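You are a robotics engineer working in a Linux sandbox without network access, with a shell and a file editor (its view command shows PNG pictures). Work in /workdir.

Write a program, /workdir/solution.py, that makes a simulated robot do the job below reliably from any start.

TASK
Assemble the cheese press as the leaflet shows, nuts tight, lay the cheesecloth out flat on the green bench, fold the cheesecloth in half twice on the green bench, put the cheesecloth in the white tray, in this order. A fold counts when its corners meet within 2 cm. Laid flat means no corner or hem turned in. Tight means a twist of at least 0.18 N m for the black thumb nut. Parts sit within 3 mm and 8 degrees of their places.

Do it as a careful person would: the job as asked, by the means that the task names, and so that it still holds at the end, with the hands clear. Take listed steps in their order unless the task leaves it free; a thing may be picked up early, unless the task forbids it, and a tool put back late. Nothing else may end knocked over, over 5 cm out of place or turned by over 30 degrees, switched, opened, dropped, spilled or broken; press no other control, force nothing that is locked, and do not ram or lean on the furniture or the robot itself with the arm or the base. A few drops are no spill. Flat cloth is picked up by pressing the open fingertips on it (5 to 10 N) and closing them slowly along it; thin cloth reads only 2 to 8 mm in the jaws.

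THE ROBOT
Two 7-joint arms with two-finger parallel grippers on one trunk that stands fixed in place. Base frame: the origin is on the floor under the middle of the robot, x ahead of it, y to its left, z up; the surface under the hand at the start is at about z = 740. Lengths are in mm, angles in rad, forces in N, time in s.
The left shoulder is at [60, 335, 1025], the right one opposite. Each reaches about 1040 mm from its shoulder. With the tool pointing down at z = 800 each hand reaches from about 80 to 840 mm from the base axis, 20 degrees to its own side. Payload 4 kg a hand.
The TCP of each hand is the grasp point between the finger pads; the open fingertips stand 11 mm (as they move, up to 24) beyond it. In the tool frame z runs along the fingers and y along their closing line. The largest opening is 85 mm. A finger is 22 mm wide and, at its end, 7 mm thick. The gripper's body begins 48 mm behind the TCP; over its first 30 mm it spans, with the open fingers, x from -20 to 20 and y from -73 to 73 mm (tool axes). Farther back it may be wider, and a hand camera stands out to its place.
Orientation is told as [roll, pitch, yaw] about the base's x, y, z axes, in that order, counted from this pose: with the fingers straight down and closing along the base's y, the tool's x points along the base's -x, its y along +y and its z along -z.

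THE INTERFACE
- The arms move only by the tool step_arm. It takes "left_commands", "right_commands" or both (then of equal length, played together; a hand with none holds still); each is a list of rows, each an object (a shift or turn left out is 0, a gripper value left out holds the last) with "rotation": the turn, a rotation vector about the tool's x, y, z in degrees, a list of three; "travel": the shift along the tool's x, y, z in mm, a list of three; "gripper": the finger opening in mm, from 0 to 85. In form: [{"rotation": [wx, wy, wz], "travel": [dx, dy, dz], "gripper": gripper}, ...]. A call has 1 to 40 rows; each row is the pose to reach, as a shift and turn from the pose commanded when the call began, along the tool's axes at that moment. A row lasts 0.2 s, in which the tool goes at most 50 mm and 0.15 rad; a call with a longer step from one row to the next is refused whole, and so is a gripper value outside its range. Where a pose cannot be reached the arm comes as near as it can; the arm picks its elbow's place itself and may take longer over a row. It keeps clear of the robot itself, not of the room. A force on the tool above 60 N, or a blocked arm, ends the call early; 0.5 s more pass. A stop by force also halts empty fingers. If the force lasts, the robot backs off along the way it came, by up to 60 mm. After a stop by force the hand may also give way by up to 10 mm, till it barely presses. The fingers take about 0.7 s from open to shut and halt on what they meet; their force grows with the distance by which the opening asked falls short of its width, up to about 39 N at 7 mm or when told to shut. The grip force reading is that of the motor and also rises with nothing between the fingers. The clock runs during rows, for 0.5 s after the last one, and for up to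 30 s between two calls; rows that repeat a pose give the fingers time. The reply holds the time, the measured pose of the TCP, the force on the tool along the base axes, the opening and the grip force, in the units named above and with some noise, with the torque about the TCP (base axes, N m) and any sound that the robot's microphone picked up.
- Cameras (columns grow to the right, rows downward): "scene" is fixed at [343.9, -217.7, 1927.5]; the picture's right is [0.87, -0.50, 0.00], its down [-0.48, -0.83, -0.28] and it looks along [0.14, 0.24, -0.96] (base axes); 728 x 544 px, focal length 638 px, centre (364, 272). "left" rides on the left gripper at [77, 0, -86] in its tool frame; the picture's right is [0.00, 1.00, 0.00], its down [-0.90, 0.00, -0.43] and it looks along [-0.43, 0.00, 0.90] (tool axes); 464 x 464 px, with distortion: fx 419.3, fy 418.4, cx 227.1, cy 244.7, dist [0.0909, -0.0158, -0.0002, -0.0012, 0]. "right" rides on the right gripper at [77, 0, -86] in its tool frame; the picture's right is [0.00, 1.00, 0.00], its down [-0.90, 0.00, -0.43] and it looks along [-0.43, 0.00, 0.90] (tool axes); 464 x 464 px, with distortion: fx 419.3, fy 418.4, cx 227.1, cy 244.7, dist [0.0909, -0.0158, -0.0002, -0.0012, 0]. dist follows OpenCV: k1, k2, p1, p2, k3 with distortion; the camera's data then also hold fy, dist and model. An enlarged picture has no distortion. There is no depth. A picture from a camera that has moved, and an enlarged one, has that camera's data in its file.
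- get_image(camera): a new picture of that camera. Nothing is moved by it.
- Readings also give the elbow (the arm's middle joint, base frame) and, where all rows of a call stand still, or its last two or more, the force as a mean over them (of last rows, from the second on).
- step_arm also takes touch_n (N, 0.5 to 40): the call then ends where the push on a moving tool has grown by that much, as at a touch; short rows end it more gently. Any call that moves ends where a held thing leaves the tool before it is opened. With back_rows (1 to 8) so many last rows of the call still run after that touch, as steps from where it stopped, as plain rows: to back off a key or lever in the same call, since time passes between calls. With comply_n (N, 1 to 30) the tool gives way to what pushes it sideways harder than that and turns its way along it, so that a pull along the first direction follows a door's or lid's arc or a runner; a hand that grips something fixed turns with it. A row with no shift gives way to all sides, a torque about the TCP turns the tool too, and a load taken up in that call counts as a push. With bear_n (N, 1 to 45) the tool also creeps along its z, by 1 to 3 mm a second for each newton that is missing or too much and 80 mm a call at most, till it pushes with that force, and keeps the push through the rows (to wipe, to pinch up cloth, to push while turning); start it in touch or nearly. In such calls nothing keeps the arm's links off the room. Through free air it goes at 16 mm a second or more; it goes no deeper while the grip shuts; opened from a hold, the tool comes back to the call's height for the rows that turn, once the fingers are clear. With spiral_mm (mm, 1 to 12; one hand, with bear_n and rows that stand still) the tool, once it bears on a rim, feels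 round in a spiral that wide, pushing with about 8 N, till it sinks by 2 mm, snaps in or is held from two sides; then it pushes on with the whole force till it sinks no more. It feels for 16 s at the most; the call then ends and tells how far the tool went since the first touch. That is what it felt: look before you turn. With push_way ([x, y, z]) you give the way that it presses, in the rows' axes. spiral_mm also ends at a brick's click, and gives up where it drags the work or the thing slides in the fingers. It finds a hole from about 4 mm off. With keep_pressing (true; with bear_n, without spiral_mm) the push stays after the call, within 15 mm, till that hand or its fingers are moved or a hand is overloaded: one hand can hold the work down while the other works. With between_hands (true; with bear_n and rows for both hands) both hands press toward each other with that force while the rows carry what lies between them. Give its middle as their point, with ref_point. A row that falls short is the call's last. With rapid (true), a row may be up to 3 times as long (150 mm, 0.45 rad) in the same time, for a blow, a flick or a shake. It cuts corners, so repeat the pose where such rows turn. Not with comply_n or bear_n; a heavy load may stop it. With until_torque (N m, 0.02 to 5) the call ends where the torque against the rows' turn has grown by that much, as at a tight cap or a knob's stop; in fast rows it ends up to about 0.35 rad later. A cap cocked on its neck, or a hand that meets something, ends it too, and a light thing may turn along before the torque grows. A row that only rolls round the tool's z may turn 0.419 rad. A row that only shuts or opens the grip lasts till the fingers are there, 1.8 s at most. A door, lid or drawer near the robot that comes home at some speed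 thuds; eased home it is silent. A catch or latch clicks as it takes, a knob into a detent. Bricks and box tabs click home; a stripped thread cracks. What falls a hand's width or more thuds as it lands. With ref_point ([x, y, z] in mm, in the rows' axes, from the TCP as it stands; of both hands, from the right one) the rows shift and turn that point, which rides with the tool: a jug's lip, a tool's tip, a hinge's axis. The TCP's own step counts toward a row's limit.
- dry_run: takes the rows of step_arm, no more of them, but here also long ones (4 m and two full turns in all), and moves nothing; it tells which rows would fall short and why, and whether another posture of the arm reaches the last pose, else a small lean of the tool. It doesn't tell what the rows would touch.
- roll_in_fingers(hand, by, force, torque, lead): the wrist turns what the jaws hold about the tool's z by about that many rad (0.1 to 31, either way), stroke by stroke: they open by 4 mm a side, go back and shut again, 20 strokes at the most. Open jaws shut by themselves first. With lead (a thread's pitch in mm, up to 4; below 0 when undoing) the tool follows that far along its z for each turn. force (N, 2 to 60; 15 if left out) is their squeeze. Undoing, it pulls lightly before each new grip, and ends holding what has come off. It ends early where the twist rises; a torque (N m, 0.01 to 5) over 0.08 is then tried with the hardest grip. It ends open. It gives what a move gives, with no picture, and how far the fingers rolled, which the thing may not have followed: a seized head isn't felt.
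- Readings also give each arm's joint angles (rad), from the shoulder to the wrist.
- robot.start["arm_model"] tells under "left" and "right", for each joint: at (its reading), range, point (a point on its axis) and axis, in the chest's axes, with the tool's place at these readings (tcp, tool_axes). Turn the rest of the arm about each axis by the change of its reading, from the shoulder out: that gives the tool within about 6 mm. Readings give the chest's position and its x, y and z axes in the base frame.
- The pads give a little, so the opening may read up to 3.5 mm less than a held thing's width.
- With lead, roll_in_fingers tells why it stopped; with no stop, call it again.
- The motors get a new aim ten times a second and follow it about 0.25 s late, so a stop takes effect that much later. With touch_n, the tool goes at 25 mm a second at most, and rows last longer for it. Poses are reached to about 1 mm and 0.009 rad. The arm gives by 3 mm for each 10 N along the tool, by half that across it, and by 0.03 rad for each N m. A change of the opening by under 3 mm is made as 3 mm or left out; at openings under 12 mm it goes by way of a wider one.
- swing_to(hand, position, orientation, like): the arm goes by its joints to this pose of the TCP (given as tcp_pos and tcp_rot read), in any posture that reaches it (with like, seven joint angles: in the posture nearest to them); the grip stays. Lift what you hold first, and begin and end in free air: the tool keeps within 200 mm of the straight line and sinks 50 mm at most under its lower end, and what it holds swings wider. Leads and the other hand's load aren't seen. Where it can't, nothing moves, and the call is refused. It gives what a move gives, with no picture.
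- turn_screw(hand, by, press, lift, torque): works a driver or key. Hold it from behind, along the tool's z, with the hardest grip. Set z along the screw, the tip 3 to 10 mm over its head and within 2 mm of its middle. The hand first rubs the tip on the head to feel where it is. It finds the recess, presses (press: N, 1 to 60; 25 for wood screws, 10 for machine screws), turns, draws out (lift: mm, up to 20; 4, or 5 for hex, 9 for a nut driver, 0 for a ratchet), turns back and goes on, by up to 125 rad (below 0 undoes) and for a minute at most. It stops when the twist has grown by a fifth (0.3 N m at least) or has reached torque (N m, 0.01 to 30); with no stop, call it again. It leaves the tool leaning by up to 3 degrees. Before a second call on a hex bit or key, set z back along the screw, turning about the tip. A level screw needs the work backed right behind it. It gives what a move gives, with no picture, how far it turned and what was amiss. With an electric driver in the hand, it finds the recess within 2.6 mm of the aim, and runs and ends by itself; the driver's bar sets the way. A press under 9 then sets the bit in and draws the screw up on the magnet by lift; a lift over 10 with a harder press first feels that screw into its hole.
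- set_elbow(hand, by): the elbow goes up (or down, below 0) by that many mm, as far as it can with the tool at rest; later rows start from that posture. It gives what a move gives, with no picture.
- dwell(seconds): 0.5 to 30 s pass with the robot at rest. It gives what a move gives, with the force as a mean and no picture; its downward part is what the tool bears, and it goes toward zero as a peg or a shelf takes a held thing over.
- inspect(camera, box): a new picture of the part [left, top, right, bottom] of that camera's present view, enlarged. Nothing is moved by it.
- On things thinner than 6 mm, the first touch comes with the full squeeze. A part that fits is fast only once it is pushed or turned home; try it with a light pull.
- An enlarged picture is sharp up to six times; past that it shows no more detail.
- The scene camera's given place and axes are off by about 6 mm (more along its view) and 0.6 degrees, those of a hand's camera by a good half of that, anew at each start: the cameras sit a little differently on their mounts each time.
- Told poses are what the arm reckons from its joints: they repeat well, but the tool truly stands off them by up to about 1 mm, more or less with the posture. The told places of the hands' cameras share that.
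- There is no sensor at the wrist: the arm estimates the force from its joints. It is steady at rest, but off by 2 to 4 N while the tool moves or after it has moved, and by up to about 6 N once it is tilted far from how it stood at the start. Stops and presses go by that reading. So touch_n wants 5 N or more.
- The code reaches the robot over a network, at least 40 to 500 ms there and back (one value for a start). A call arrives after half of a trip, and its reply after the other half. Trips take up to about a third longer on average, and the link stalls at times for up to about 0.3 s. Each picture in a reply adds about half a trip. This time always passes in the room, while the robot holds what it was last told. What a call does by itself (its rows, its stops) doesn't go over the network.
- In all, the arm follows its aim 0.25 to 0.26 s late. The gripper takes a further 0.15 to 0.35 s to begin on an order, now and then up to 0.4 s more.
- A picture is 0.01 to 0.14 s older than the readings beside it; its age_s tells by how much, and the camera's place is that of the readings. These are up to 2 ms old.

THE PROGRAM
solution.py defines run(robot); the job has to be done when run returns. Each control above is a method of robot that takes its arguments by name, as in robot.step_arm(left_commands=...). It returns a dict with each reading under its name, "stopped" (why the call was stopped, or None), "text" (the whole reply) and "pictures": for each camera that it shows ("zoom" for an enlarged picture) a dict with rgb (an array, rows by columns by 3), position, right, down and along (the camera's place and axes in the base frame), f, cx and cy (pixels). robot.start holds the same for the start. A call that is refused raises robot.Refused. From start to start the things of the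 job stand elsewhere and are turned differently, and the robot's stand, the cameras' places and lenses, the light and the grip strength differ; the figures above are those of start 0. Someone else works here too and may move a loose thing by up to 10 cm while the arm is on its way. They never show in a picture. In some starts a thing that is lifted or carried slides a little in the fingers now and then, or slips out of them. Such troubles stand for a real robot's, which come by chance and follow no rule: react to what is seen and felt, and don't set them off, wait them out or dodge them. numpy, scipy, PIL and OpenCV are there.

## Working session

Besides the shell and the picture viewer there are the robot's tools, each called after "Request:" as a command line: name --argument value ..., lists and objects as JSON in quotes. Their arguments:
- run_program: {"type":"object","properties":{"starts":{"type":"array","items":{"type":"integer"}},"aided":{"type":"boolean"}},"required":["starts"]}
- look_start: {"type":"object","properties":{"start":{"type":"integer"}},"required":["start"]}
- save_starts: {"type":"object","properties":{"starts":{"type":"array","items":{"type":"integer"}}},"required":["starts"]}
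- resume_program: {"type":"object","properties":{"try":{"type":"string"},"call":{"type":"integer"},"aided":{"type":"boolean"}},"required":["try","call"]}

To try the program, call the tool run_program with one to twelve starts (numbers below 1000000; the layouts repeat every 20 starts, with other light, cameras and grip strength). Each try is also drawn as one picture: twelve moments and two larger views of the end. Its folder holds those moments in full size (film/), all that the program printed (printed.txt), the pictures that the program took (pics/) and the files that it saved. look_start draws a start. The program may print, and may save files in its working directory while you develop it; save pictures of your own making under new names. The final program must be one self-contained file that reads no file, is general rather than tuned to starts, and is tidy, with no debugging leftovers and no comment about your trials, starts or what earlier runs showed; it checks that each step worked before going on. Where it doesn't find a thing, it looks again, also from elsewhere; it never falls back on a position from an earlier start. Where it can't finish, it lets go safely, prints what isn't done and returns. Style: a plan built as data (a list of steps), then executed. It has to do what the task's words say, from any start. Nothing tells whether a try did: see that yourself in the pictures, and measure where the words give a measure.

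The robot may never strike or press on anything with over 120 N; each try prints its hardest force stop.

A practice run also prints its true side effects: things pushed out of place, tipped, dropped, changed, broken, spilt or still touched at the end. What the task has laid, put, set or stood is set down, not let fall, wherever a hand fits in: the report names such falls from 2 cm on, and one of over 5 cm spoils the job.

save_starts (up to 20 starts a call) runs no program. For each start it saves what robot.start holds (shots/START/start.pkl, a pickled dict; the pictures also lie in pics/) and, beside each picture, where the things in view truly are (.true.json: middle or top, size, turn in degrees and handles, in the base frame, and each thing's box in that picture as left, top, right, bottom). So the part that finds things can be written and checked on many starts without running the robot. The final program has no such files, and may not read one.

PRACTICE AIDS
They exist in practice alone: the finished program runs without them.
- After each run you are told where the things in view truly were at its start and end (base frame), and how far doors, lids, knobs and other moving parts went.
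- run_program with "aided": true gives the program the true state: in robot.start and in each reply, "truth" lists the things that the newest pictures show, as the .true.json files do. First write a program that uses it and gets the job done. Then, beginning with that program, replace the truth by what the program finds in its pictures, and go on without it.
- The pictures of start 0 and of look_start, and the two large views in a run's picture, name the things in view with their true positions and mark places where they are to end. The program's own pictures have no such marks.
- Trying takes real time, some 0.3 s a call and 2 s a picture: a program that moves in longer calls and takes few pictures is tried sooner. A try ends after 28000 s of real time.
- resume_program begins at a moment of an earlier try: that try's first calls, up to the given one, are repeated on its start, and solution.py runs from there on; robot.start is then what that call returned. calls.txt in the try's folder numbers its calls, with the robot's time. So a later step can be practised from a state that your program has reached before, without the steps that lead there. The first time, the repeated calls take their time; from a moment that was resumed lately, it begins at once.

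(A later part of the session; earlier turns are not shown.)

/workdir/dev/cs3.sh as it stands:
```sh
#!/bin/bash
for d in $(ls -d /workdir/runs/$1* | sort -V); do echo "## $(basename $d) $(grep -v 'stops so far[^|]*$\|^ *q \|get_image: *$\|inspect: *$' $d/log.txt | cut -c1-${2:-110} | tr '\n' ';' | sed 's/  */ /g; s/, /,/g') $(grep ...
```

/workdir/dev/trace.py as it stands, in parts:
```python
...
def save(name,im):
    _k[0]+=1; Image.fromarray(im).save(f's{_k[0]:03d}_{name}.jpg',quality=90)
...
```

Request:
run_program --starts '[22,25,26,32,18,19,73]' --aided true

```text
start 22: the program ran to its end; ended at 277 s after 97 calls; force stops 0; side effects: cloth tray was pushed out of place; picture: runs/061_start22/film.png
truly, at the start (base frame, mm): cheese press base middle [597.0, 275.0, 810.0], turned -96.0 degrees; cheese hoop middle [385.0, 418.0, 775.0], turned 34.0 degrees; wooden follower middle [393.0, 289.0, 784.0], turned -93.0 degrees; press bar middle [286.0, 355.0, 766.0], turned -93.0 degrees; black thumb nut middle [317.0, 185.0, 757.0], turned 146.0 degrees; black thumb nut middle [443.0, 214.0, 757.0], turned 1.0 degrees; cheesecloth middle [451.0, 38.0, 749.0], its own corners [[574.0, -84.0, 741.0], [598.0, 100.0, 741.0], [307.0, 129.0, 741.0], [328.0, -90.0, 741.0]], 57% lying open; green bench top [613.0, -120.0, 740.0], turned -90.0 degrees; cloth tray top [566.0, -282.0, 744.0], turned -106.0 degrees; press parts board middle [354.0, 316.0, 748.0], turned -93.0 degrees; white tray middle [566.0, -282.0, 755.0], turned -106.0 degrees
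truly, at the end (base frame, mm): cheese press base middle [597.0, 275.0, 810.0], turned -96.0 degrees; cheese hoop middle [385.0, 418.0, 775.0], turned 34.0 degrees; wooden follower middle [393.0, 289.0, 784.0], turned -93.0 degrees; press bar middle [286.0, 355.0, 766.0], turned -93.0 degrees; black thumb nut middle [317.0, 185.0, 757.0], turned 146.0 degrees; black thumb nut middle [443.0, 214.0, 757.0], turned 1.0 degrees; cheesecloth middle [356.0, -30.0, 742.0], its own corners [[276.0, -184.0, 741.0], [296.0, 130.0, 741.0], [291.0, 132.0, 741.0], [267.0, -182.0, 742.0]], 51% lying open; green bench top [613.0, -120.0, 740.0], turned -90.0 degrees; cloth tray top [560.0, -339.0, 744.0], turned -107.0 degrees; brown shorts middle [611.0, -582.0, 772.0], its own corners (two of the hem, then the upper outer ends) [[568.0, -543.0, 741.0], [588.0, -649.0, 741.0], [616.0, -661.0, 763.0], [525.0, -550.0, 741.0]], the middle of its top edge [625.0, -662.0, 791.0], 21% lying open; press parts board middle [354.0, 316.0, 748.0], turned -93.0 degrees; white tray middle [560.0, -339.0, 755.0], turned -107.0 degrees

start 25: the program ran to its end; ended at 341 s after 145 calls; force stops 0; side effects: none; picture: runs/061_start25/film.png
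truly, at the start (base frame, mm): cheese press base middle [585.0, 391.0, 810.0], turned 58.0 degrees; cheese hoop middle [376.0, 476.0, 775.0], turned -125.0 degrees; wooden follower middle [365.0, 340.0, 784.0], turned -63.0 degrees; press bar middle [250.0, 421.0, 755.0], turned 87.0 degrees; black thumb nut middle [412.0, 258.0, 757.0], turned -5.0 degrees; black thumb nut middle [280.0, 274.0, 758.0], turned 130.0 degrees; cheesecloth middle [446.0, 37.0, 751.0], its own corners [[536.0, -100.0, 741.0], [606.0, 76.0, 741.0], [325.0, 157.0, 741.0], [305.0, -64.0, 741.0]], 57% lying open; green bench top [613.0, -70.0, 740.0], turned -90.0 degrees; cloth tray top [532.0, -245.0, 744.0], turned -118.0 degrees; white tray middle [532.0, -245.0, 755.0], turned -118.0 degrees; press parts board middle [359.0, 368.0, 748.0], turned -90.0 degrees; cheese press leaflet middle [880.0, 5.0, 873.0], turned -87.0 degrees
truly, at the end (base frame, mm): cheese press base middle [585.0, 391.0, 810.0], turned 58.0 degrees; cheese hoop middle [376.0, 476.0, 775.0], turned -125.0 degrees; wooden follower middle [365.0, 340.0, 784.0], turned -63.0 degrees; press bar middle [250.0, 421.0, 755.0], turned 87.0 degrees; black thumb nut middle [412.0, 258.0, 757.0], turned -5.0 degrees; black thumb nut middle [280.0, 274.0, 758.0], turned 130.0 degrees; cheesecloth middle [552.0, -236.0, 748.0], its own corners [[514.0, -156.0, 767.0], [542.0, -143.0, 745.0], [526.0, -133.0, 745.0], [529.0, -135.0, 769.0]], 27% lying open; green bench top [613.0, -70.0, 740.0], turned -90.0 degrees; cloth tray top [543.0, -251.0, 744.0], turned -120.0 degrees; brown shorts middle [610.0, -534.0, 772.0], its own corners (two of the hem, then the upper outer ends) [[567.0, -500.0, 741.0], [588.0, -599.0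, 741.0], [617.0, -612.0, 762.0], [521.0, -506.0, 741.0]], the middle of its top edge [625.0, -613.0, 791.0], 21% lying open; press parts board middle [359.0, 368.0, 748.0], turned -90.0 degrees

start 26: the program ran to its end; ended at 346 s after 145 calls; force stops 0; side effects: none; picture: runs/061_start26/film.png
truly, at the start (base frame, mm): cheese press base middle [635.0, 329.0, 810.0], turned 163.0 degrees; cheese hoop middle [440.0, 410.0, 775.0], turned -90.0 degrees; wooden follower middle [440.0, 300.0, 784.0], turned -90.0 degrees; press bar middle [292.0, 408.0, 755.0], turned 90.0 degrees; black thumb nut middle [341.0, 179.0, 750.0], turned -99.0 degrees; black thumb nut middle [363.0, 243.0, 757.0], turned -157.0 degrees; cheesecloth middle [522.0, -5.0, 749.0], its own corners [[639.0, -109.0, 741.0], [669.0, 60.0, 741.0], [385.0, 95.0, 741.0], [389.0, -127.0, 741.0]], 57% lying open; green bench top [663.0, -120.0, 740.0], turned -90.0 degrees; cloth tray top [576.0, -262.0, 744.0], turned -93.0 degrees; white tray middle [576.0, -262.0, 755.0], turned -93.0 degrees; press parts board middle [400.0, 325.0, 748.0], turned -90.0 degrees
truly, at the end (base frame, mm): cheese press base middle [635.0, 329.0, 810.0], turned 163.0 degrees; cheese hoop middle [440.0, 410.0, 775.0], turned -90.0 degrees; wooden follower middle [440.0, 300.0, 784.0], turned -90.0 degrees; press bar middle [292.0, 408.0, 755.0], turned 90.0 degrees; black thumb nut middle [341.0, 179.0, 750.0], turned -100.0 degrees; black thumb nut middle [363.0, 243.0, 757.0], turned -157.0 degrees; cheesecloth middle [585.0, -238.0, 749.0], its own corners [[533.0, -152.0, 750.0], [521.0, -185.0, 744.0], [517.0, -156.0, 745.0], [523.0, -148.0, 763.0]], 28% lying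 open; green bench top [663.0, -120.0, 740.0], turned -90.0 degrees; cloth tray top [575.0, -268.0, 744.0], turned -93.0 degrees; brown shorts middle [661.0, -582.0, 772.0], its own corners (two of the hem, then the upper outer ends) [[618.0, -543.0, 741.0], [638.0, -650.0, 741.0], [666.0, -661.0, 763.0], [575.0, -550.0, 741.0]], the middle of its top edge [674.0, -662.0, 791.0], 21% lying open; press parts board middle [400.0, 325.0, 748.0], turned -90.0 degrees

start 32: the program ran to its end; ended at 374 s after 145 calls; force stops 0; side effects: none; picture: runs/061_start32/film.png
truly, at the start (base frame, mm): cheese press base middle [630.0, 204.0, 810.0], turned -85.0 degrees; cheese hoop middle [436.0, 295.0, 775.0], turned -86.0 degrees; wooden follower middle [408.0, 177.0, 784.0], turned 0.0 degrees; press bar middle [303.0, 100.0, 756.0], turned 94.0 degrees; black thumb nut middle [488.0, 80.0, 757.0], turned 83.0 degrees; black thumb nut middle [500.0, 184.0, 757.0], turned -114.0 degrees; cheesecloth middle [525.0, -115.0, 750.0], its own corners [[632.0, -209.0, 741.0], [678.0, -65.0, 741.0], [391.0, -12.0, 741.0], [388.0, -231.0, 741.0]], 56% lying open; green bench top [663.0, -220.0, 740.0], turned -90.0 degrees; cloth tray top [598.0, -360.0, 744.0], turned -71.0 degrees; press parts board middle [402.0, 207.0, 748.0], turned -86.0 degrees; white tray middle [598.0, -360.0, 755.0], turned -71.0 degrees
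truly, at the end (base frame, mm): cheese press base middle [630.0, 204.0, 810.0], turned -85.0 degrees; cheese hoop middle [436.0, 295.0, 775.0], turned -86.0 degrees; wooden follower middle [408.0, 177.0, 784.0], turned 0.0 degrees; press bar middle [302.0, 100.0, 756.0], turned 94.0 degrees; black thumb nut middle [488.0, 80.0, 757.0], turned 83.0 degrees; black thumb nut middle [500.0, 184.0, 757.0], turned -114.0 degrees; cheesecloth middle [585.0, -345.0, 749.0], its own corners [[479.0, -301.0, 760.0], [504.0, -318.0, 744.0], [492.0, -325.0, 745.0], [486.0, -294.0, 758.0]], 27% lying open; green bench top [663.0, -220.0, 740.0], turned -90.0 degrees; cloth tray top [598.0, -362.0, 744.0], turned -70.0 degrees; brown shorts middle [661.0, -682.0, 772.0], its own corners (two of the hem, then the upper outer ends) [[618.0, -643.0, 741.0], [638.0, -749.0, 741.0], [666.0, -760.0, 763.0], [575.0, -650.0, 741.0]], the middle of its top edge [675.0, -762.0, 791.0], 21% lying open; white tray middle [598.0, -362.0, 755.0], turned -70.0 degrees

start 18: the program ran to its end; ended at 355 s after 145 calls; force stops 0; side effects: none; picture: runs/061_start18/film.png
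truly, at the start (base frame, mm): cheese press base middle [626.0, 271.0, 810.0], turned -68.0 degrees; cheese hoop middle [423.0, 442.0, 775.0], turned 85.0 degrees; wooden follower middle [430.0, 326.0, 784.0], turned 25.0 degrees; press bar middle [314.0, 368.0, 766.0], turned -87.0 degrees; black thumb nut middle [294.0, 229.0, 757.0], turned -166.0 degrees; black thumb nut middle [478.0, 220.0, 757.0], turned -41.0 degrees; cheesecloth middle [527.0, 39.0, 749.0], its own corners [[652.0, -75.0, 741.0], [677.0, 108.0, 741.0], [388.0, 136.0, 741.0], [402.0, -82.0, 741.0]], 59% lying open; green bench top [663.0, -120.0, 740.0], turned -90.0 degrees; cloth tray top [518.0, -263.0, 744.0], turned -105.0 degrees; white tray middle [518.0, -263.0, 755.0], turned -105.0 degrees; press parts board middle [386.0, 336.0, 748.0], turned -87.0 degrees
truly, at the end (base frame, mm): cheese press base middle [626.0, 271.0, 810.0], turned -68.0 degrees; cheese hoop middle [423.0, 442.0, 775.0], turned 85.0 degrees; wooden follower middle [430.0, 326.0, 784.0], turned 25.0 degrees; press bar middle [314.0, 368.0, 766.0], turned -87.0 degrees; black thumb nut middle [294.0, 229.0, 757.0], turned -166.0 degrees; black thumb nut middle [478.0, 220.0, 757.0], turned -41.0 degrees; cheesecloth middle [521.0, -249.0, 747.0], its own corners [[458.0, -166.0, 757.0], [496.0, -169.0, 744.0], [460.0, -170.0, 745.0], [468.0, -135.0, 751.0]], 31% lying open; green bench top [663.0, -120.0, 740.0], turned -90.0 degrees; cloth tray top [516.0, -263.0, 744.0], turned -104.0 degrees; brown shorts middle [661.0, -582.0, 772.0], its own corners (two of the hem, then the upper outer ends) [[618.0, -543.0, 741.0], [638.0, -649.0, 741.0], [666.0, -660.0, 763.0], [575.0, -550.0, 741.0]], the middle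 of its top edge [675.0, -662.0, 791.0], 21% lying open; press parts board middle [386.0, 336.0, 748.0], turned -87.0 degrees

start 19: the program ran to its end; ended at 382 s after 145 calls; force stops 0; side effects: none; picture: runs/061_start19/film.png
truly, at the start (base frame, mm): cheese press base middle [690.0, 213.0, 810.0], turned 25.0 degrees; cheese hoop middle [481.0, 359.0, 775.0], turned -89.0 degrees; wooden follower middle [469.0, 251.0, 784.0], turned 112.0 degrees; press bar middle [372.0, 307.0, 766.0], turned -89.0 degrees; black thumb nut middle [353.0, 156.0, 757.0], turned 155.0 degrees; black thumb nut middle [523.0, 130.0, 750.0], turned -137.0 degrees; cheesecloth middle [559.0, -65.0, 751.0], its own corners [[703.0, -154.0, 741.0], [705.0, 4.0, 741.0], [414.0, 25.0, 741.0], [436.0, -189.0, 741.0]], 57% lying open; green bench top [713.0, -170.0, 740.0], turned -90.0 degrees; cloth tray top [576.0, -362.0, 744.0], turned -113.0 degrees; press parts board middle [443.0, 273.0, 748.0], turned -89.0 degrees; white tray middle [576.0, -362.0, 755.0], turned -113.0 degrees
truly, at the end (base frame, mm): cheese press base middle [690.0, 213.0, 810.0], turned 25.0 degrees; cheese hoop middle [481.0, 359.0, 775.0], turned -89.0 degrees; wooden follower middle [469.0, 251.0, 784.0], turned 112.0 degrees; press bar middle [372.0, 307.0, 766.0], turned -89.0 degrees; black thumb nut middle [353.0, 156.0, 757.0], turned 155.0 degrees; black thumb nut middle [523.0, 130.0, 750.0], turned -137.0 degrees; cheesecloth middle [574.0, -343.0, 747.0], its own corners [[532.0, -244.0, 759.0], [537.0, -250.0, 745.0], [536.0, -247.0, 745.0], [534.0, -244.0, 758.0]], 26% lying open; green bench top [713.0, -170.0, 740.0], turned -90.0 degrees;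 cloth tray top [573.0, -363.0, 744.0], turned -112.0 degrees; brown shorts middle [709.0, -637.0, 772.0], its own corners (two of the hem, then the upper outer ends) [[668.0, -604.0, 741.0], [688.0, -699.0, 741.0], [718.0, -712.0, 762.0], [621.0, -620.0, 741.0]], the middle of its top edge [727.0, -714.0, 791.0], 21% lying open; white tray middle [573.0, -363.0, 755.0], turned -112.0 degrees; press parts board middle [443.0, 273.0, 748.0], turned -89.0 degrees

start 73: the program ran to its end; ended at 322 s after 125 calls; force stops 0; side effects: none; picture: runs/061_start73/film.png
truly, at the start (base frame, mm): cheese press base middle [640.0, 304.0, 810.0], turned -148.0 degrees; cheese hoop middle [421.0, 391.0, 775.0], turned 24.0 degrees; wooden follower middle [395.0, 248.0, 784.0], turned 89.0 degrees; press bar middle [312.0, 312.0, 766.0], turned -88.0 degrees; black thumb nut middle [290.0, 170.0, 757.0], turned 18.0 degrees; black thumb nut middle [415.0, 147.0, 757.0], turned 173.0 degrees; cheesecloth middle [509.0, -70.0, 751.0], its own corners [[639.0, -145.0, 741.0], [651.0, 20.0, 741.0], [358.0, 10.0, 741.0], [401.0, -207.0, 741.0]], 59% lying open; green bench top [663.0, -170.0, 740.0], turned -90.0 degrees; cloth tray top [595.0, -349.0, 744.0], turned -102.0 degrees; press parts board middle [383.0, 280.0, 748.0], turned -88.0 degrees; white tray middle [595.0, -349.0, 755.0], turned -102.0 degrees
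truly, at the end (base frame, mm): cheese press base middle [640.0, 304.0, 810.0], turned -148.0 degrees; cheese hoop middle [421.0, 391.0, 775.0], turned 24.0 degrees; wooden follower middle [395.0, 248.0, 784.0], turned 89.0 degrees; press bar middle [312.0, 312.0, 766.0], turned -88.0 degrees; black thumb nut middle [290.0, 170.0, 757.0], turned 18.0 degrees; black thumb nut middle [415.0, 147.0, 757.0], turned 173.0 degrees; cheesecloth middle [611.0, -318.0, 748.0], its own corners [[522.0, -257.0, 745.0], [576.0, -247.0, 745.0], [561.0, -228.0, 745.0], [550.0, -225.0, 770.0]], 30% lying open; green bench top [663.0, -170.0, 740.0], turned -90.0 degrees; cloth tray top [612.0, -356.0, 744.0], turned -107.0 degrees; brown shorts middle [661.0, -632.0, 772.0], its own corners (two of the hem, then the upper outer ends) [[618.0, -593.0, 741.0], [638.0, -699.0, 741.0], [666.0, -710.0, 763.0], [575.0, -600.0, 741.0]], the middle of its top edge [675.0, -712.0, 791.0], 21% lying open; white tray middle [612.0, -356.0, 755.0], turned -107.0 degrees; press parts board middle [383.0, 280.0, 748.0], turned -88.0 degrees
```

```bash
cd /workdir; dev/cs3.sh 061 130 | sed 's/ L [^;]*;//g; s/ tray [^;]*;//g'
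```

```text
## 061_start18 V ({'taut': 5},{'lean': 0.1},{}); b [[-3,7]] [[-1,-7]]; g 1.9 1.9; g 1.9 1.9; e 21 14;F0 [311,310] K [161,-157,-2] [160,156,-2] [-157,143,-2] [-152,-165,-2] open 0.99; b -5 0; g 1.9 1.9; g 1.9 1.9;F1 [166,317] miss [2,19,0] [34,14,1]; start x [-70,-50,-83,-71] y [-151,162,148,-170] c [-83,148]; se [2,-6]; b 28 [[-17,-22],[2,-24]]; g 3.5 3.2; g 3.5 3.2; se [11,-8] [-70,134] K [-34,151] [-69,138]; down x [-65,-32,-66,-59] y [105,157,150,84] z [4,1,1,4]; off x [-63,-35,-69,-56] y [104,168,161,86] z [9,1,1,4];F2 [175,159] SPREAD 40/45 x [-8,25,-8,-10] y [-9,0,-10,19] z [17,1,1,22]; b -127; g 6.1; g 2.9; g 2.9;T [176,165] SPREAD 44/45 x [-10,27,-7,-10] y [-10,-1,-13,23] z [17,4,5,11]; 
## 061_start19 V ({'taut': 5},{},{}); b [[-3,7]] [[-1,-5]]; g 4.8 2.0; g 2.0 2.0; e 17 15;F0 [311,308] K [163,-160,-2] [162,158,-2] [-156,148,-2] [-149,-162,-2] open 0.98; b -1 2; g 2.5 3.6; g 2.0 2.0;F1 [156,312] miss [0,-3,-1] [0,-3,0]; start x [-69,-72,-72,-69] y [-163,154,157,-160] c [-72,156]; se [-8,1]; b 31 [[-2,-27],[-5,-27]]; g 3.9 7.3; g 3.1 4.5; se [-1,-7] [-81,150] K [-73,148] [-73,150]; down x [-74,-73,-73,-74] y [116,148,150,115] z [9,1,1,10]; off x [-74,-74,-75,-75] y [139,148,152,141] z [22,1,1,22];F2 [162,154] SPREAD 8/15 x [-1,2,1,-1] y [1,-4,0,3] z [15,1,1,14]; b -143; g 7.3; g 4.8; g 3.1;T [158,151] SPREAD 8/16 x [-3,4,1,-2] y [1,-3,0,2] z [19,5,5,18]; 
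## 061_start22 V ({},{},{}); b [[-3,8]] [[-2,-5]]; g 3.6 2.3; g 2.0 2.3; e 26 24;F0 [310,311] K [161,-158,-2] [161,155,-2] [-158,147,-2] [-150,-163,-2] open 0.99; b -2 1; g 2.6 2.0; g 2.3 2.0;F1 [156,316] miss [9,-1,-1] [5,-2,0]; start x [-64,-69,-74,-73] y [-160,154,156,-159] c [-74,156]; !! swing_to was refused: it found no way there; nothing moved;TROUBLE swing_to was refused: it found no way there; nothing moved; 
## 061_start25 V ({'taut': 5},{},{}); b [[-4,5]] [[2,-3]]; g 2.0 1.6; g 2.0 1.6; e 16 11;F0 [310,310] K [166,-158,-2] [160,157,-2] [-158,143,-2] [-148,-159,-2] open 0.98; b -2 4; g 2.4 2.0; g 2.0 2.0;F1 [156,316] miss [6,-4,-3] [7,-4,0]; start x [-63,-65,-72,-70] y [-163,150,155,-158] c [-74,154]; se [3,0]; b 25 [[3,-16],[-1,-22]]; g 11.2 2.8; g 10.8 2.8; se [-1,-10] [-72,144] K [-55,147] [-70,144]; down x [-62,-52,-70,-63] y [106,150,147,106] z [4,1,1,4]; off x [-67,-51,-70,-71] y [131,160,159,177] z [30,1,1,20];F2 [164,159] SPREAD 33/34 x [1,12,-7,-5] y [-16,-1,-1,17] z [27,1,1,21]; b -132; g 7.2; g 4.4; g 4.8;T [164,149] SPREAD 31/38 x [-3,12,-6,-3] y [-20,7,6,6] z [27,5,5,29]; 
## 061_start26 V ({},{'thickness': 1},{}); b [[-1,7]] [[-2,-7]]; g 2.0 1.6; g 2.0 1.6; e 25 23;F0 [312,312] K [160,-155,-2] [161,158,-2] [-157,146,-2] [-153,-161,-2] open 0.99; b -2 -1; g 2.3 2.0; g 2.3 2.0;F1 [163,324] miss [39,-11,0] [13,-15,1]; start x [-39,-64,-77,-77] y [-167,146,161,-156] c [-78,160]; se [-4,-3]; b 21 [[7,13],[-5,-26]]; g 3.6 2.0; g 2.9 2.0; se [13,-12] [-69,144] K [-51,130] [-63,147]; down x [86,-47,-60,-54] y [57,127,145,111] z [42,1,1,14]; off x [96,-44,-57,-42] y [51,130,150,148] z [30,1,1,21];F2 [168,142] SPREAD 179/179 x [100,-30,-39,-31] y [-80,7,33,40] z [11,1,1,18]; b -84; g 5.9; g 1.6; g 1.6;T [167,156] SPREAD 37/42 x [9,0,-7,-2] y [9,-25,3,12] z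 [10,4,5,23]; 
## 061_start32 V ({},{'thickness': 3},{}); b [[-2,6]] [[-3,-5]]; g 4.0 2.0; g 2.0 2.0; e 25 20;F0 [309,309] K [164,-156,-2] [163,159,-2] [-154,146,-2] [-150,-164,-1] open 0.99; b -1 2; g 2.8 2.0; g 2.4 2.0;F1 [158,317] miss [2,1,-3] [24,5,0]; start x [-71,-53,-77,-73] y [-159,159,154,-160] c [-78,153]; se [-2,0]; b 21 [[-5,-25],[-4,-27]]; g 2.0 2.4; g 2.0 2.4; se [13,-17] [-66,137] K [-43,144] [-63,137]; down x [-48,-37,-55,-38] y [105,149,144,105] z [14,1,1,22]; off x [-24,-42,-58,-27] y [151,155,147,164] z [22,1,1,16];F2 [159,140] SPREAD 27/31 x [3,2,-13,7] y [8,-7,-10,8] z [17,1,1,16]; b -121; g 7.2; g 2.4; g 2.8;T [163,160] SPREAD 32/34 x [-7,10,-4,2] y [12,-13,-15,16] z [20,4,5,18]; 
## 061_start73 V ({},{'lean': 0.1},{}); b [[-2,7]] [[-2,-7]]; g 3.5 2.0; g 2.0 2.0; e 17 11;F0 [310,309] K [163,-155,-2] [156,157,-2] [-159,146,-2] [-151,-157,-2] open 0.99; b -5 1; g 4.5 3.2; g 2.5 2.5;F1 [158,321] miss [10,-8,0] [18,-10,1]; start x [-63,-59,-77,-73] y [-162,149,159,-154] c [-77,157]; se [-3,1]; b 27 [[5,-15],[-3,-25]]; g 3.5 8.0; g 3.2 2.8; se [11,-3] [-69,155] K [-49,148] [-67,159]; down x [-48,-50,-68,-65] y [116,150,163,107] z [2,2,1,19]; off x [-63,-47,-66,-76] y [178,158,173,191] z [5,2,1,15];F2 [172,159] SPREAD 38/41 x [-4,19,-1,-13] y [5,-13,0,7] z [5,2,1,16]; b -134; g 5.2; g 1.5; g 1.5;T [175,162] SPREAD 55/55 x [-26,25,6,-5] y [-24,-3,13,13] z [5,5,5,30]; 
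```

```bash
cd /workdir; for r in $(seq -w 025 056); do d=$(ls -d runs/${r}_* 2>/dev/null| head -1); [ -z "$d" ] && continue; echo "$r: $(grep -A1 '^def fold_once\|^def fold1\|^def fold_f\|^def fold(' $d/solution.py | tr '\n' ' ' | cut -c1-170)"; echo "     $(grep -h '^F1' runs/${r}_*/log.txt | sed 's/.*miss//; s/, /,/g' | tr '\n' ';' | cut -c1-220)"; done
```

```text
025: 
     
026: 
      [-3,-12] [2,-8]; [-3,-42] [-37,-33]; [2,-18] [-19,-18]; [-6,-10] [1,-4]; [0,-17] [-3,-31]; [-3,-11] [1,-7]; [-4,-13] [0,-8];
027: 
      [-8,-6] [2,-4]; [-14,-2] [0,-4]; [-7,-8] [3,-2]; [-6,-10] [2,-5]; [-1,-13] [1,-12]; [-1,-7] [8,-7];
028: 
      [14,-16] [18,-15]; [2,-12] [6,-14]; [11,-9] [2,-8]; [14,-15] [103,45]; [12,-22] [2,-11];
029: 
      [-3,19,18] [-1,31,19]; [-2,28,20] [3,32,17]; [-6,11,14] [1,28,18]; [-1,28,19] [1,31,19]; [1,35,14] [-17,46,3]; [-1,29,19] [1,24,22];
030: 
     
031: 
      [-4,7,17] [-2,51,3]; [24,-43,0] [5,-53,-11];
032: 
      [0,-17,0] [3,-8,1]; [-9,-9,-10] [8,-2,-1]; [0,-11,-1] [2,-12,1]; [3,4,10] [13,-6,15]; [-2,-7,9] [6,-5,17]; [0,10,9] [62,-5,6]; [-10,-5,4] [0,-5,13];
033: 
     
034: 
     
035: 
     
036: 
     
037: 
     
038: 
      [0,1,-1] [1,4,0]; [0,-19,-2] [-33,-22,1]; [-14,-18,-1] [2,-4,0]; [-1,-9,-1] [-2,-2,-11]; [-3,5,-3] [1,3,0]; [-3,-11,-1] [-30,-4,-2]; [20,-20,3] [-5,-23,-2];
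039: 
      [33,-22,0] [1,-27,0]; [1,-14,0] [-5,-9,1]; [1,-2,-1] [0,1,-1]; [2,-5,-1] [13,-3,0]; [9,-8,-2] [-18,-3,1]; [4,-6,-1] [0,-1,0]; [-10,-6,-12] [0,4,-1];
040: 
     
041: 
     
042: 
     
043: 
     
044: 
     
045: 
     
046: def fold_flip(job,s,far,mode):     g=job.arms; N,_=end_nips(s,far); held=scoop(job,N,44,8,5); st=lambda d,z,r=0: posed(held,d,z,r); out={h:along(n.out) for h,n in held.it
      [-8,-13,-14] [-1,-2,0]; [5,-14,-2] [-9,-31,1]; [5,-10,-1] [0,-10,1]; [40,-14,-10] [14,-12,-1]; [0,1,-1] [1,4,0]; [1,-2,-1] [1,-1,0];
047: 
      [7,-3,0] [37,7,1]; [2,0,-2] [1,3,-1]; [1,-1,-2] [1,4,0]; [3,0,-2] [1,3,-1]; [-2,-1,-2] [6,5,0]; [4,-8,-2] [-19,-4,1]; [2,1,-3] [12,3,0];
048: 
      [-1,1,-1] [1,3,0]; [3,-2,-2] [0,3,-1]; [2,1,-2] [1,7,0]; [6,-12,-1] [-2,-9,1]; [7,-4,-2] [-2,0,-1]; [1,0,-1] [2,-2,0]; [2,4,-2] [2,6,0];
049: 
      [5,-13,-3] [-3,-11,1]; [4,-2,-2] [-2,1,-1]; [0,0,-1] [1,4,-1]; [3,-2,-2] [3,1,0]; [-4,0,-9] [1,6,0]; [2,-1,-1] [0,1,-1]; [1,-13,-2] [-11,-9,1];
050: 
      [1,-8,-1] [20,-8,1]; [4,0,-2] [1,5,-1]; [1,-1,-3] [2,6,0]; [0,-2,-1] [-1,-2,0]; [68,-21,1] [-1,-18,1]; [1,3,-1] [1,5,-1]; [-1,1,-2] [1,5,0];
051: 
      [6,-17,-2] [-10,-15,1]; [4,-3,-1] [-1,3,-1]; [-8,-8,-13] [7,4,0]; [2,-3,-1] [0,0,-1]; [-1,2,0] [2,6,0]; [-1,4,-1] [0,4,0]; [3,0,-4] [-1,3,-1];
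052: 
      [2,-6,-13] [-4,4,-1]; [-3,-20,-15] [4,-11,1]; [1,1,0] [23,-3,0]; [1,-15,-10] [0,-9,1]; [0,-2,-1] [9,0,-1]; [-3,3,0] [2,6,0]; [0,1,-3] [1,6,-1];
053: 
      [9,-4,0] [1,-11,1]; [-2,-5,-1] [0,-3,0]; [4,-6,0] [0,-7,1]; [1,12,0] [32,9,-7]; [6,-5,-1] [0,-5,1];
054: 
      [26,-7,7] [21,-15,14]; [3,-1,13] [12,-5,16]; [10,-5,12] [10,-9,15]; [4,-1,3] [11,-11,16]; [1,-5,10] [6,-10,16]; [16,-4,8] [25,-10,18];
055: 
      [4,1,0] [19,-51,0]; [-11,-8,-12] [-1,5,-1]; [1,0,-1] [-1,5,-1]; [3,-3,-1] [0,-2,0]; [1,1,0] [3,5,0]; [3,-1,-1] [4,2,0]; [7,-20,1] [-19,-14,1];
056: def fold_once(job):     """Hangs the cloth by its middle line, so that the halves fall together, and lays it down away from the robot.""" 
      [4,-13,0] [-3,-7,1]; [37,-17,-1] [-2,-14,0]; [1,3,-2] [2,3,0]; [4,4,0] [3,5,0]; [17,-2,-1] [-1,-1,1]; [1,1,-3] [-1,6,-1];
```

```bash
cd /workdir; python3 - <<'E'
from PIL import Image
import glob
fs=[glob.glob(f'runs/061_start{r}/*zF1.png')[0] for r in (18,26,32,73,25,19)]
ims=[Image.open(f) for f in fs]
W=Image.new('RGB',(1500,750))
for k,i in enumerate(ims): i.thumbnail((500,375)); W.paste(i,(k%3*500,k//3*375))
W.save('v/a.png')
E
```

```text
(no output)
```

View /workdir/v/a.png

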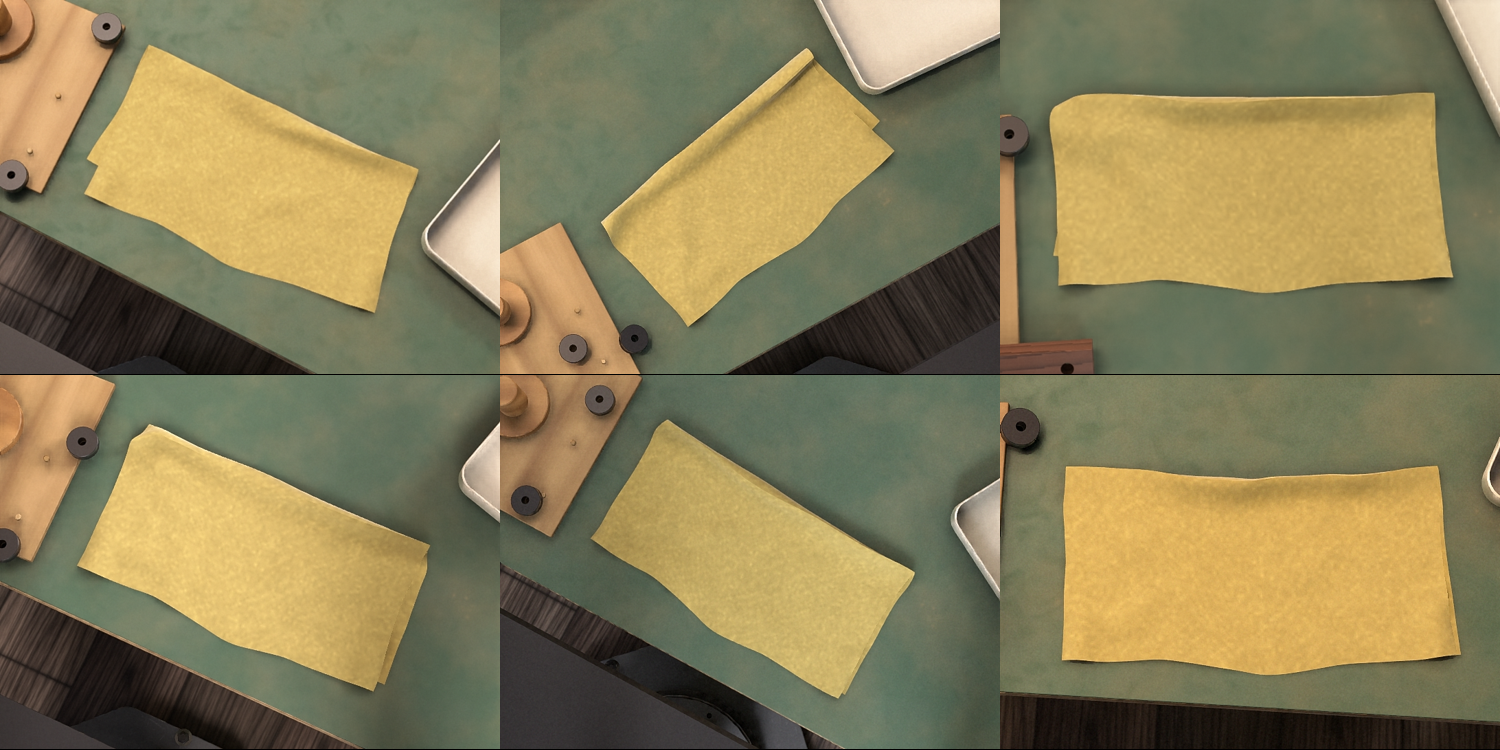

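```bash
cd /workdir; f=$(ls -d runs/051_* | head -1)/solution.py; grep -n '^def \|^VAR' $f | sed -n '/see_cloth/,$p' | tr '\n' ' ' | cut -c1-1500; echo; awk '/^def pinch\(/,/^def check_holding/' $f | head -40; awk '/^def hang_fold|^def fold_hang|^def first_fold|^def fold_first|^def fold_mid/,/^$/' $f | head -50; tail -22 $f | cut -c1-260
```

```text
1249:def see_cloth(job): 1255:def find_lane(job, back, ahead, half_width, wanted): 1276:def tips_at(hand, point, yaw, lean=np.zeros(3)): 1309:def posed(nips, outward=0.0, up=0.0, roll=0.0): 1313:def carry(job, *stages, **options): 1318:def come_over(job, poses, opening): 1330:def pinch(job, nips, opening, force, sweep=False, thickness=0.0, step=6): 1356:def check_holding(job, hands=HANDS): 1362:def scoop(job, nips, opening=44.0, force=8.0, outside=4.0, thickness=0.0): 1368:def open_along(job, ways, opening): 1375:def lift_off(job, hands=HANDS, by=34.0): 1380:def pat(job, nips, strokes, force=5.0): 1402:def recover(job): 1421:def attempt(job, step): 1437:def proj(c,P): 1440:def things(T): 1444:def thing(r,n): 1447:def snap(g,name,c,half=220,z=760): 1455:def hsnap(g,name,h): 1459:def state(g,tag,hands=HANDS): 1462:def startno(): 1464:def cloth(r): 1470:def print(*a,**k): 1473:def _logged(self,name,**k): 1485:def cheat_calibrate(job): 1498:def _keepreply(self,name,**k): 1504:def _z(self,*a): 1507:def truecorners(): 1509:def spreadof(K): return round(max(norm((a-b)[:2]) for a in K for b in K)) 1510:def I(v): return np.rint(v).astype(int).tolist() 1511:def gaps(job): return [job.arms.gap(h) for h in HANDS] 1513:def check_holding(job,hands=HANDS): 1515:def hang(job,tag,hands=HANDS): 1518:def zs(job,tag,cam='right'): 1520:def report(job,tag): 1522:def Q(job): print(' q',*[job.arms.joints(h).round(1).tolist() for h in HANDS]) 1523:def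 axes(s): return [at_height(c,BENCH) for c in s.co

def pinch(job, nips, opening, force, sweep=False, thickness=0.0, step=6):
    """Presses the open fingers on the cloth and shuts them slowly.

    With sweep the inner finger stays put. The hand rolls so that it stands higher than the outer one by thickness.
    """
    def pose(hand, gap, reach):
        shut = nips[hand].moved((gap - opening) / 2 * sweep, thickness / 2).pose(hand, -thickness / (max(gap, 14) + 7))
        return shut.shifted(UP * 11 * math.sin(norm(shut.lean)) + shut.frame.R[:, 2] * (TIP - reach))

    arms, reach = job.arms, fingertip(opening)
    touch = {hand: pose(hand, opening, reach) for hand in nips}
    come_over(job, touch, opening)
    carry(job, *({hand: touch[hand].shifted(UP * rise) for hand in nips} for rise in (40, 8, 4, 1)), grip=opening)
    arms.play({hand: [arms.aim[hand]] * 4 for hand in nips}, bear_n=force)
    gaps = [*np.linspace(opening, 14, math.ceil((opening - 14) / step) + 1)[1:], 0, 0, 0, 0]
    for _ in range(4):
        paths = {hand: [pose(hand, gap, 0.3 * reach + 0.7 * fingertip(gap + step)).shifted(arms.aim[hand].p - touch[hand].p)
                        for gap in gaps] for hand in nips}
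        if not arms.play(paths, gaps, bear_n=force):
            break
        left = max(arms.gap(hand) for hand in nips)
        touch = {hand: pose(hand, left, 0.3 * reach + 0.7 * fingertip(left)) for hand in nips}
        gaps = [gap for gap in gaps if gap < left - 3 or gap == 0]
    check_holding(job, nips)


def check_holding(job, hands=HANDS):
def fold_mid(job,s,fin,op,nop,till,force,inset=13,far='right',near='left'):
    g=job.arms; C,X,Y=axes(s); o=s.frame.yaw-PI/2
    m=np.mean([np.mean(s.frame.local(np.array(s.span(1,x)))[:,1]) for x in(-45,0,45)]); E,F=(at_height(p,BENCH+2) for p in s.span(0,m))
    E,F=(p+Y*(m-s.frame.local(p)[1]) for p in(E,F))
    held={far:Nip(F-X*fin,o,1,.27),near:Nip(E+X*inset,o,-1,.28)}; n=held[near]
    come_over(job,posed(held),nop); carry(job,{near:opened(n,near,nop,25)})
    pinch(job,{far:held[far]},op,8)
    carry(job,{far:held[far].moved(0,3).pose(far)},speed=60); state3(job,'far',s,near)
    carry(job,{near:opened(n,near,nop,8)},{near:opened(n,near,nop,4)},{near:opened(n,near,nop,1)})
    if till<nop:
        g.play({near:[g.aim[near]]*4},bear_n=force); shut(job,n,near,nop,till,force)
    if till:
        carry(job,{near:opened(n,near,till,1)}); state3(job,'mid',s,near); shut(job,n,near,till,0)
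    state3(job,'held',s,near)
    D={far:op/2,near:(nop-till)/2+(16 if till else 7)}; L={h:156-D[h] for h in D}
    st=lambda x,u,z,v: {h:held[h].moved(-78+x+u*L[h],z+v*L[h]).pose(h) for h in held}
    carry(job,posed(held,0,30),st(78,0,56,1),speed=130); check_holding(job); state2(job,'hang',s,near)
    carry(job,st(-57,0,56,1),speed=130,rest=2)
    carry(job,st(-57,0,22,1),st(-50,1,45,0),st(-12,1,12,0),st(0,1,6,0),speed=120,rest=1)
    g.play({h:[g.aim[h]]*3 for h in HANDS},[30]*3)
    lift_off(job); zs(job,'off',near)
    held[near]=Nip(held[near].point+X*4,o,1,-.28); held[far]=Nip(F-X*20,o,1,.24)
    return {h:n.moved(L[h]-78,-2) for h,n in held.items()},D
def transfer(job,s,tray,spine,D,land=104):
    g=job.arms; C,X,Y=axes(s); o=s.frame.yaw-PI/2; ty=wrap(tray.yaw,PI/2); T=along(ty); d=max(D.values())
    held=scoop(job,spine,d+10,7,d+3,1.5); L={h:156-D[h] for h in D}
    zs(job,'t','left')
    base={h:n.moved(7-L[h]).point for h,n in held.items()}; mid=np.mean(list(base.values()),0); turn=wrap(ty-o+PI)
    def st(m,turn,u,z,v): return {h:Nip(at_height(m,z+v*L[h])+about_z(turn)@(base[h]-mid)-along(o+turn)*u*L[h],o+turn,n.camera,n.splay).pose(h) for h,n in held.items()}
    carry(job,posed(held,0,33),speed=80)
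    carry(job,st(mid+along(o)*60,0,0,800,1),speed=110); check_holding(job,held); state2(job,'h',s,'left')
    P=lambda x,u,z,v: st(tray.p+T*x,turn,u,744+z,v)
    carry(job,st(mid+along(o)*60,turn/2,0,805,1),P(-land,0,62,1),speed=130,rest=3); check_holding(job,held)
    carry(job,P(-land,0,18,1),P(-land+45,0,-6,1),P(-117,1,48,0),P(-76,1,14,0),P(-64,1,9,0),speed=100,rest=1); state2(job,'laid',s,'left')
    g.play({h:[g.aim[h]]*3 for h in HANDS},[30]*3); lift_off(job,held,70)
def run(robot):
    job=Job(robot); g=job.arms; n=startno(); v=VAR[n]
    print('V',v)
    tray=cheat_calibrate(job)
    try:
        s=see_cloth(job); lane,sp=find_lane(job,160,175,157,vec(480,0,0))
        spread_side(job,s,lane); s=see_cloth(job); C,X,Y=axes(s)
        stretch_pair(job,C[1]+(-X-Y)*14,C[3]+(X+Y)*8)
        s=see_cloth(job); flatrep('s1')
        strip,sp=find_lane(job,85,100,172,vec(420,0,0))
        fold_h(job,s,strip)
        s=see_cloth(job); K=truecorners(); print('F1',I(s.size),'miss',I((K[0]-K[3])@s.frame.R),I((K[1]-K[2])@s.frame.R))
        spine=fold_mid(job,s,*v)
        s=report(job,'F2')
        transfer(job,s,tray,*spine); report(job,'TRAY')
    P=lambda x,u,z,v: st(tray.p+T*x,turn,u,744+z,v)
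    carry(job,st(mid+along(o)*60,turn/2,0,805,1),P(-land,0,62,1),speed=130,rest=3); check_holding(job,held)
    carry(job,P(-land,0,18,1),P(-land+45,0,-6,1),P(-117,1,48,0),P(-76,1,14,0),P(-64,1,9,0),speed=100,rest=1); state2(job,'laid',s,'left')
    g.play({h:[g.aim[h]]*3 for h in HANDS},[30]*3); lift_off(job,held,70)
def run(robot):
    job=Job(robot); g=job.arms; n=startno(); v=VAR[n]
    print('V',v)
    tray=cheat_calibrate(job)
    try:
        s=see_cloth(job); lane,sp=find_lane(job,160,175,157,vec(480,0,0))
        spread_side(job,s,lane); s=see_cloth(job); C,X,Y=axes(s)
        stretch_pair(job,C[1]+(-X-Y)*14,C[3]+(X+Y)*8)
        s=see_cloth(job); flatrep('s1')
        strip,sp=find_lane(job,85,100,172,vec(420,0,0))
        fold_h(job,s,strip)
        s=see_cloth(job); K=truecorners(); print('F1',I(s.size),'miss',I((K[0]-K[3])@s.frame.R),I((K[1]-K[2])@s.frame.R))
        spine=fold_mid(job,s,*v)
        s=report(job,'F2')
        transfer(job,s,tray,*spine); report(job,'TRAY')
    except Trouble as t:
        print('TROUBLE',t); g.move_both({h:[g.aim[h]]*3 for h in HANDS},grip=40); job.survey()
VAR=dict(zip((213,233,253,74,94,173,76),[(30,48,76,0,5),(30,48,84,50,5),(22,48,76,44,5),(38,48,66,0,5),(30,64,76,44,5),(30,64,70,70,5),(22,64,70,0,3)]))
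```

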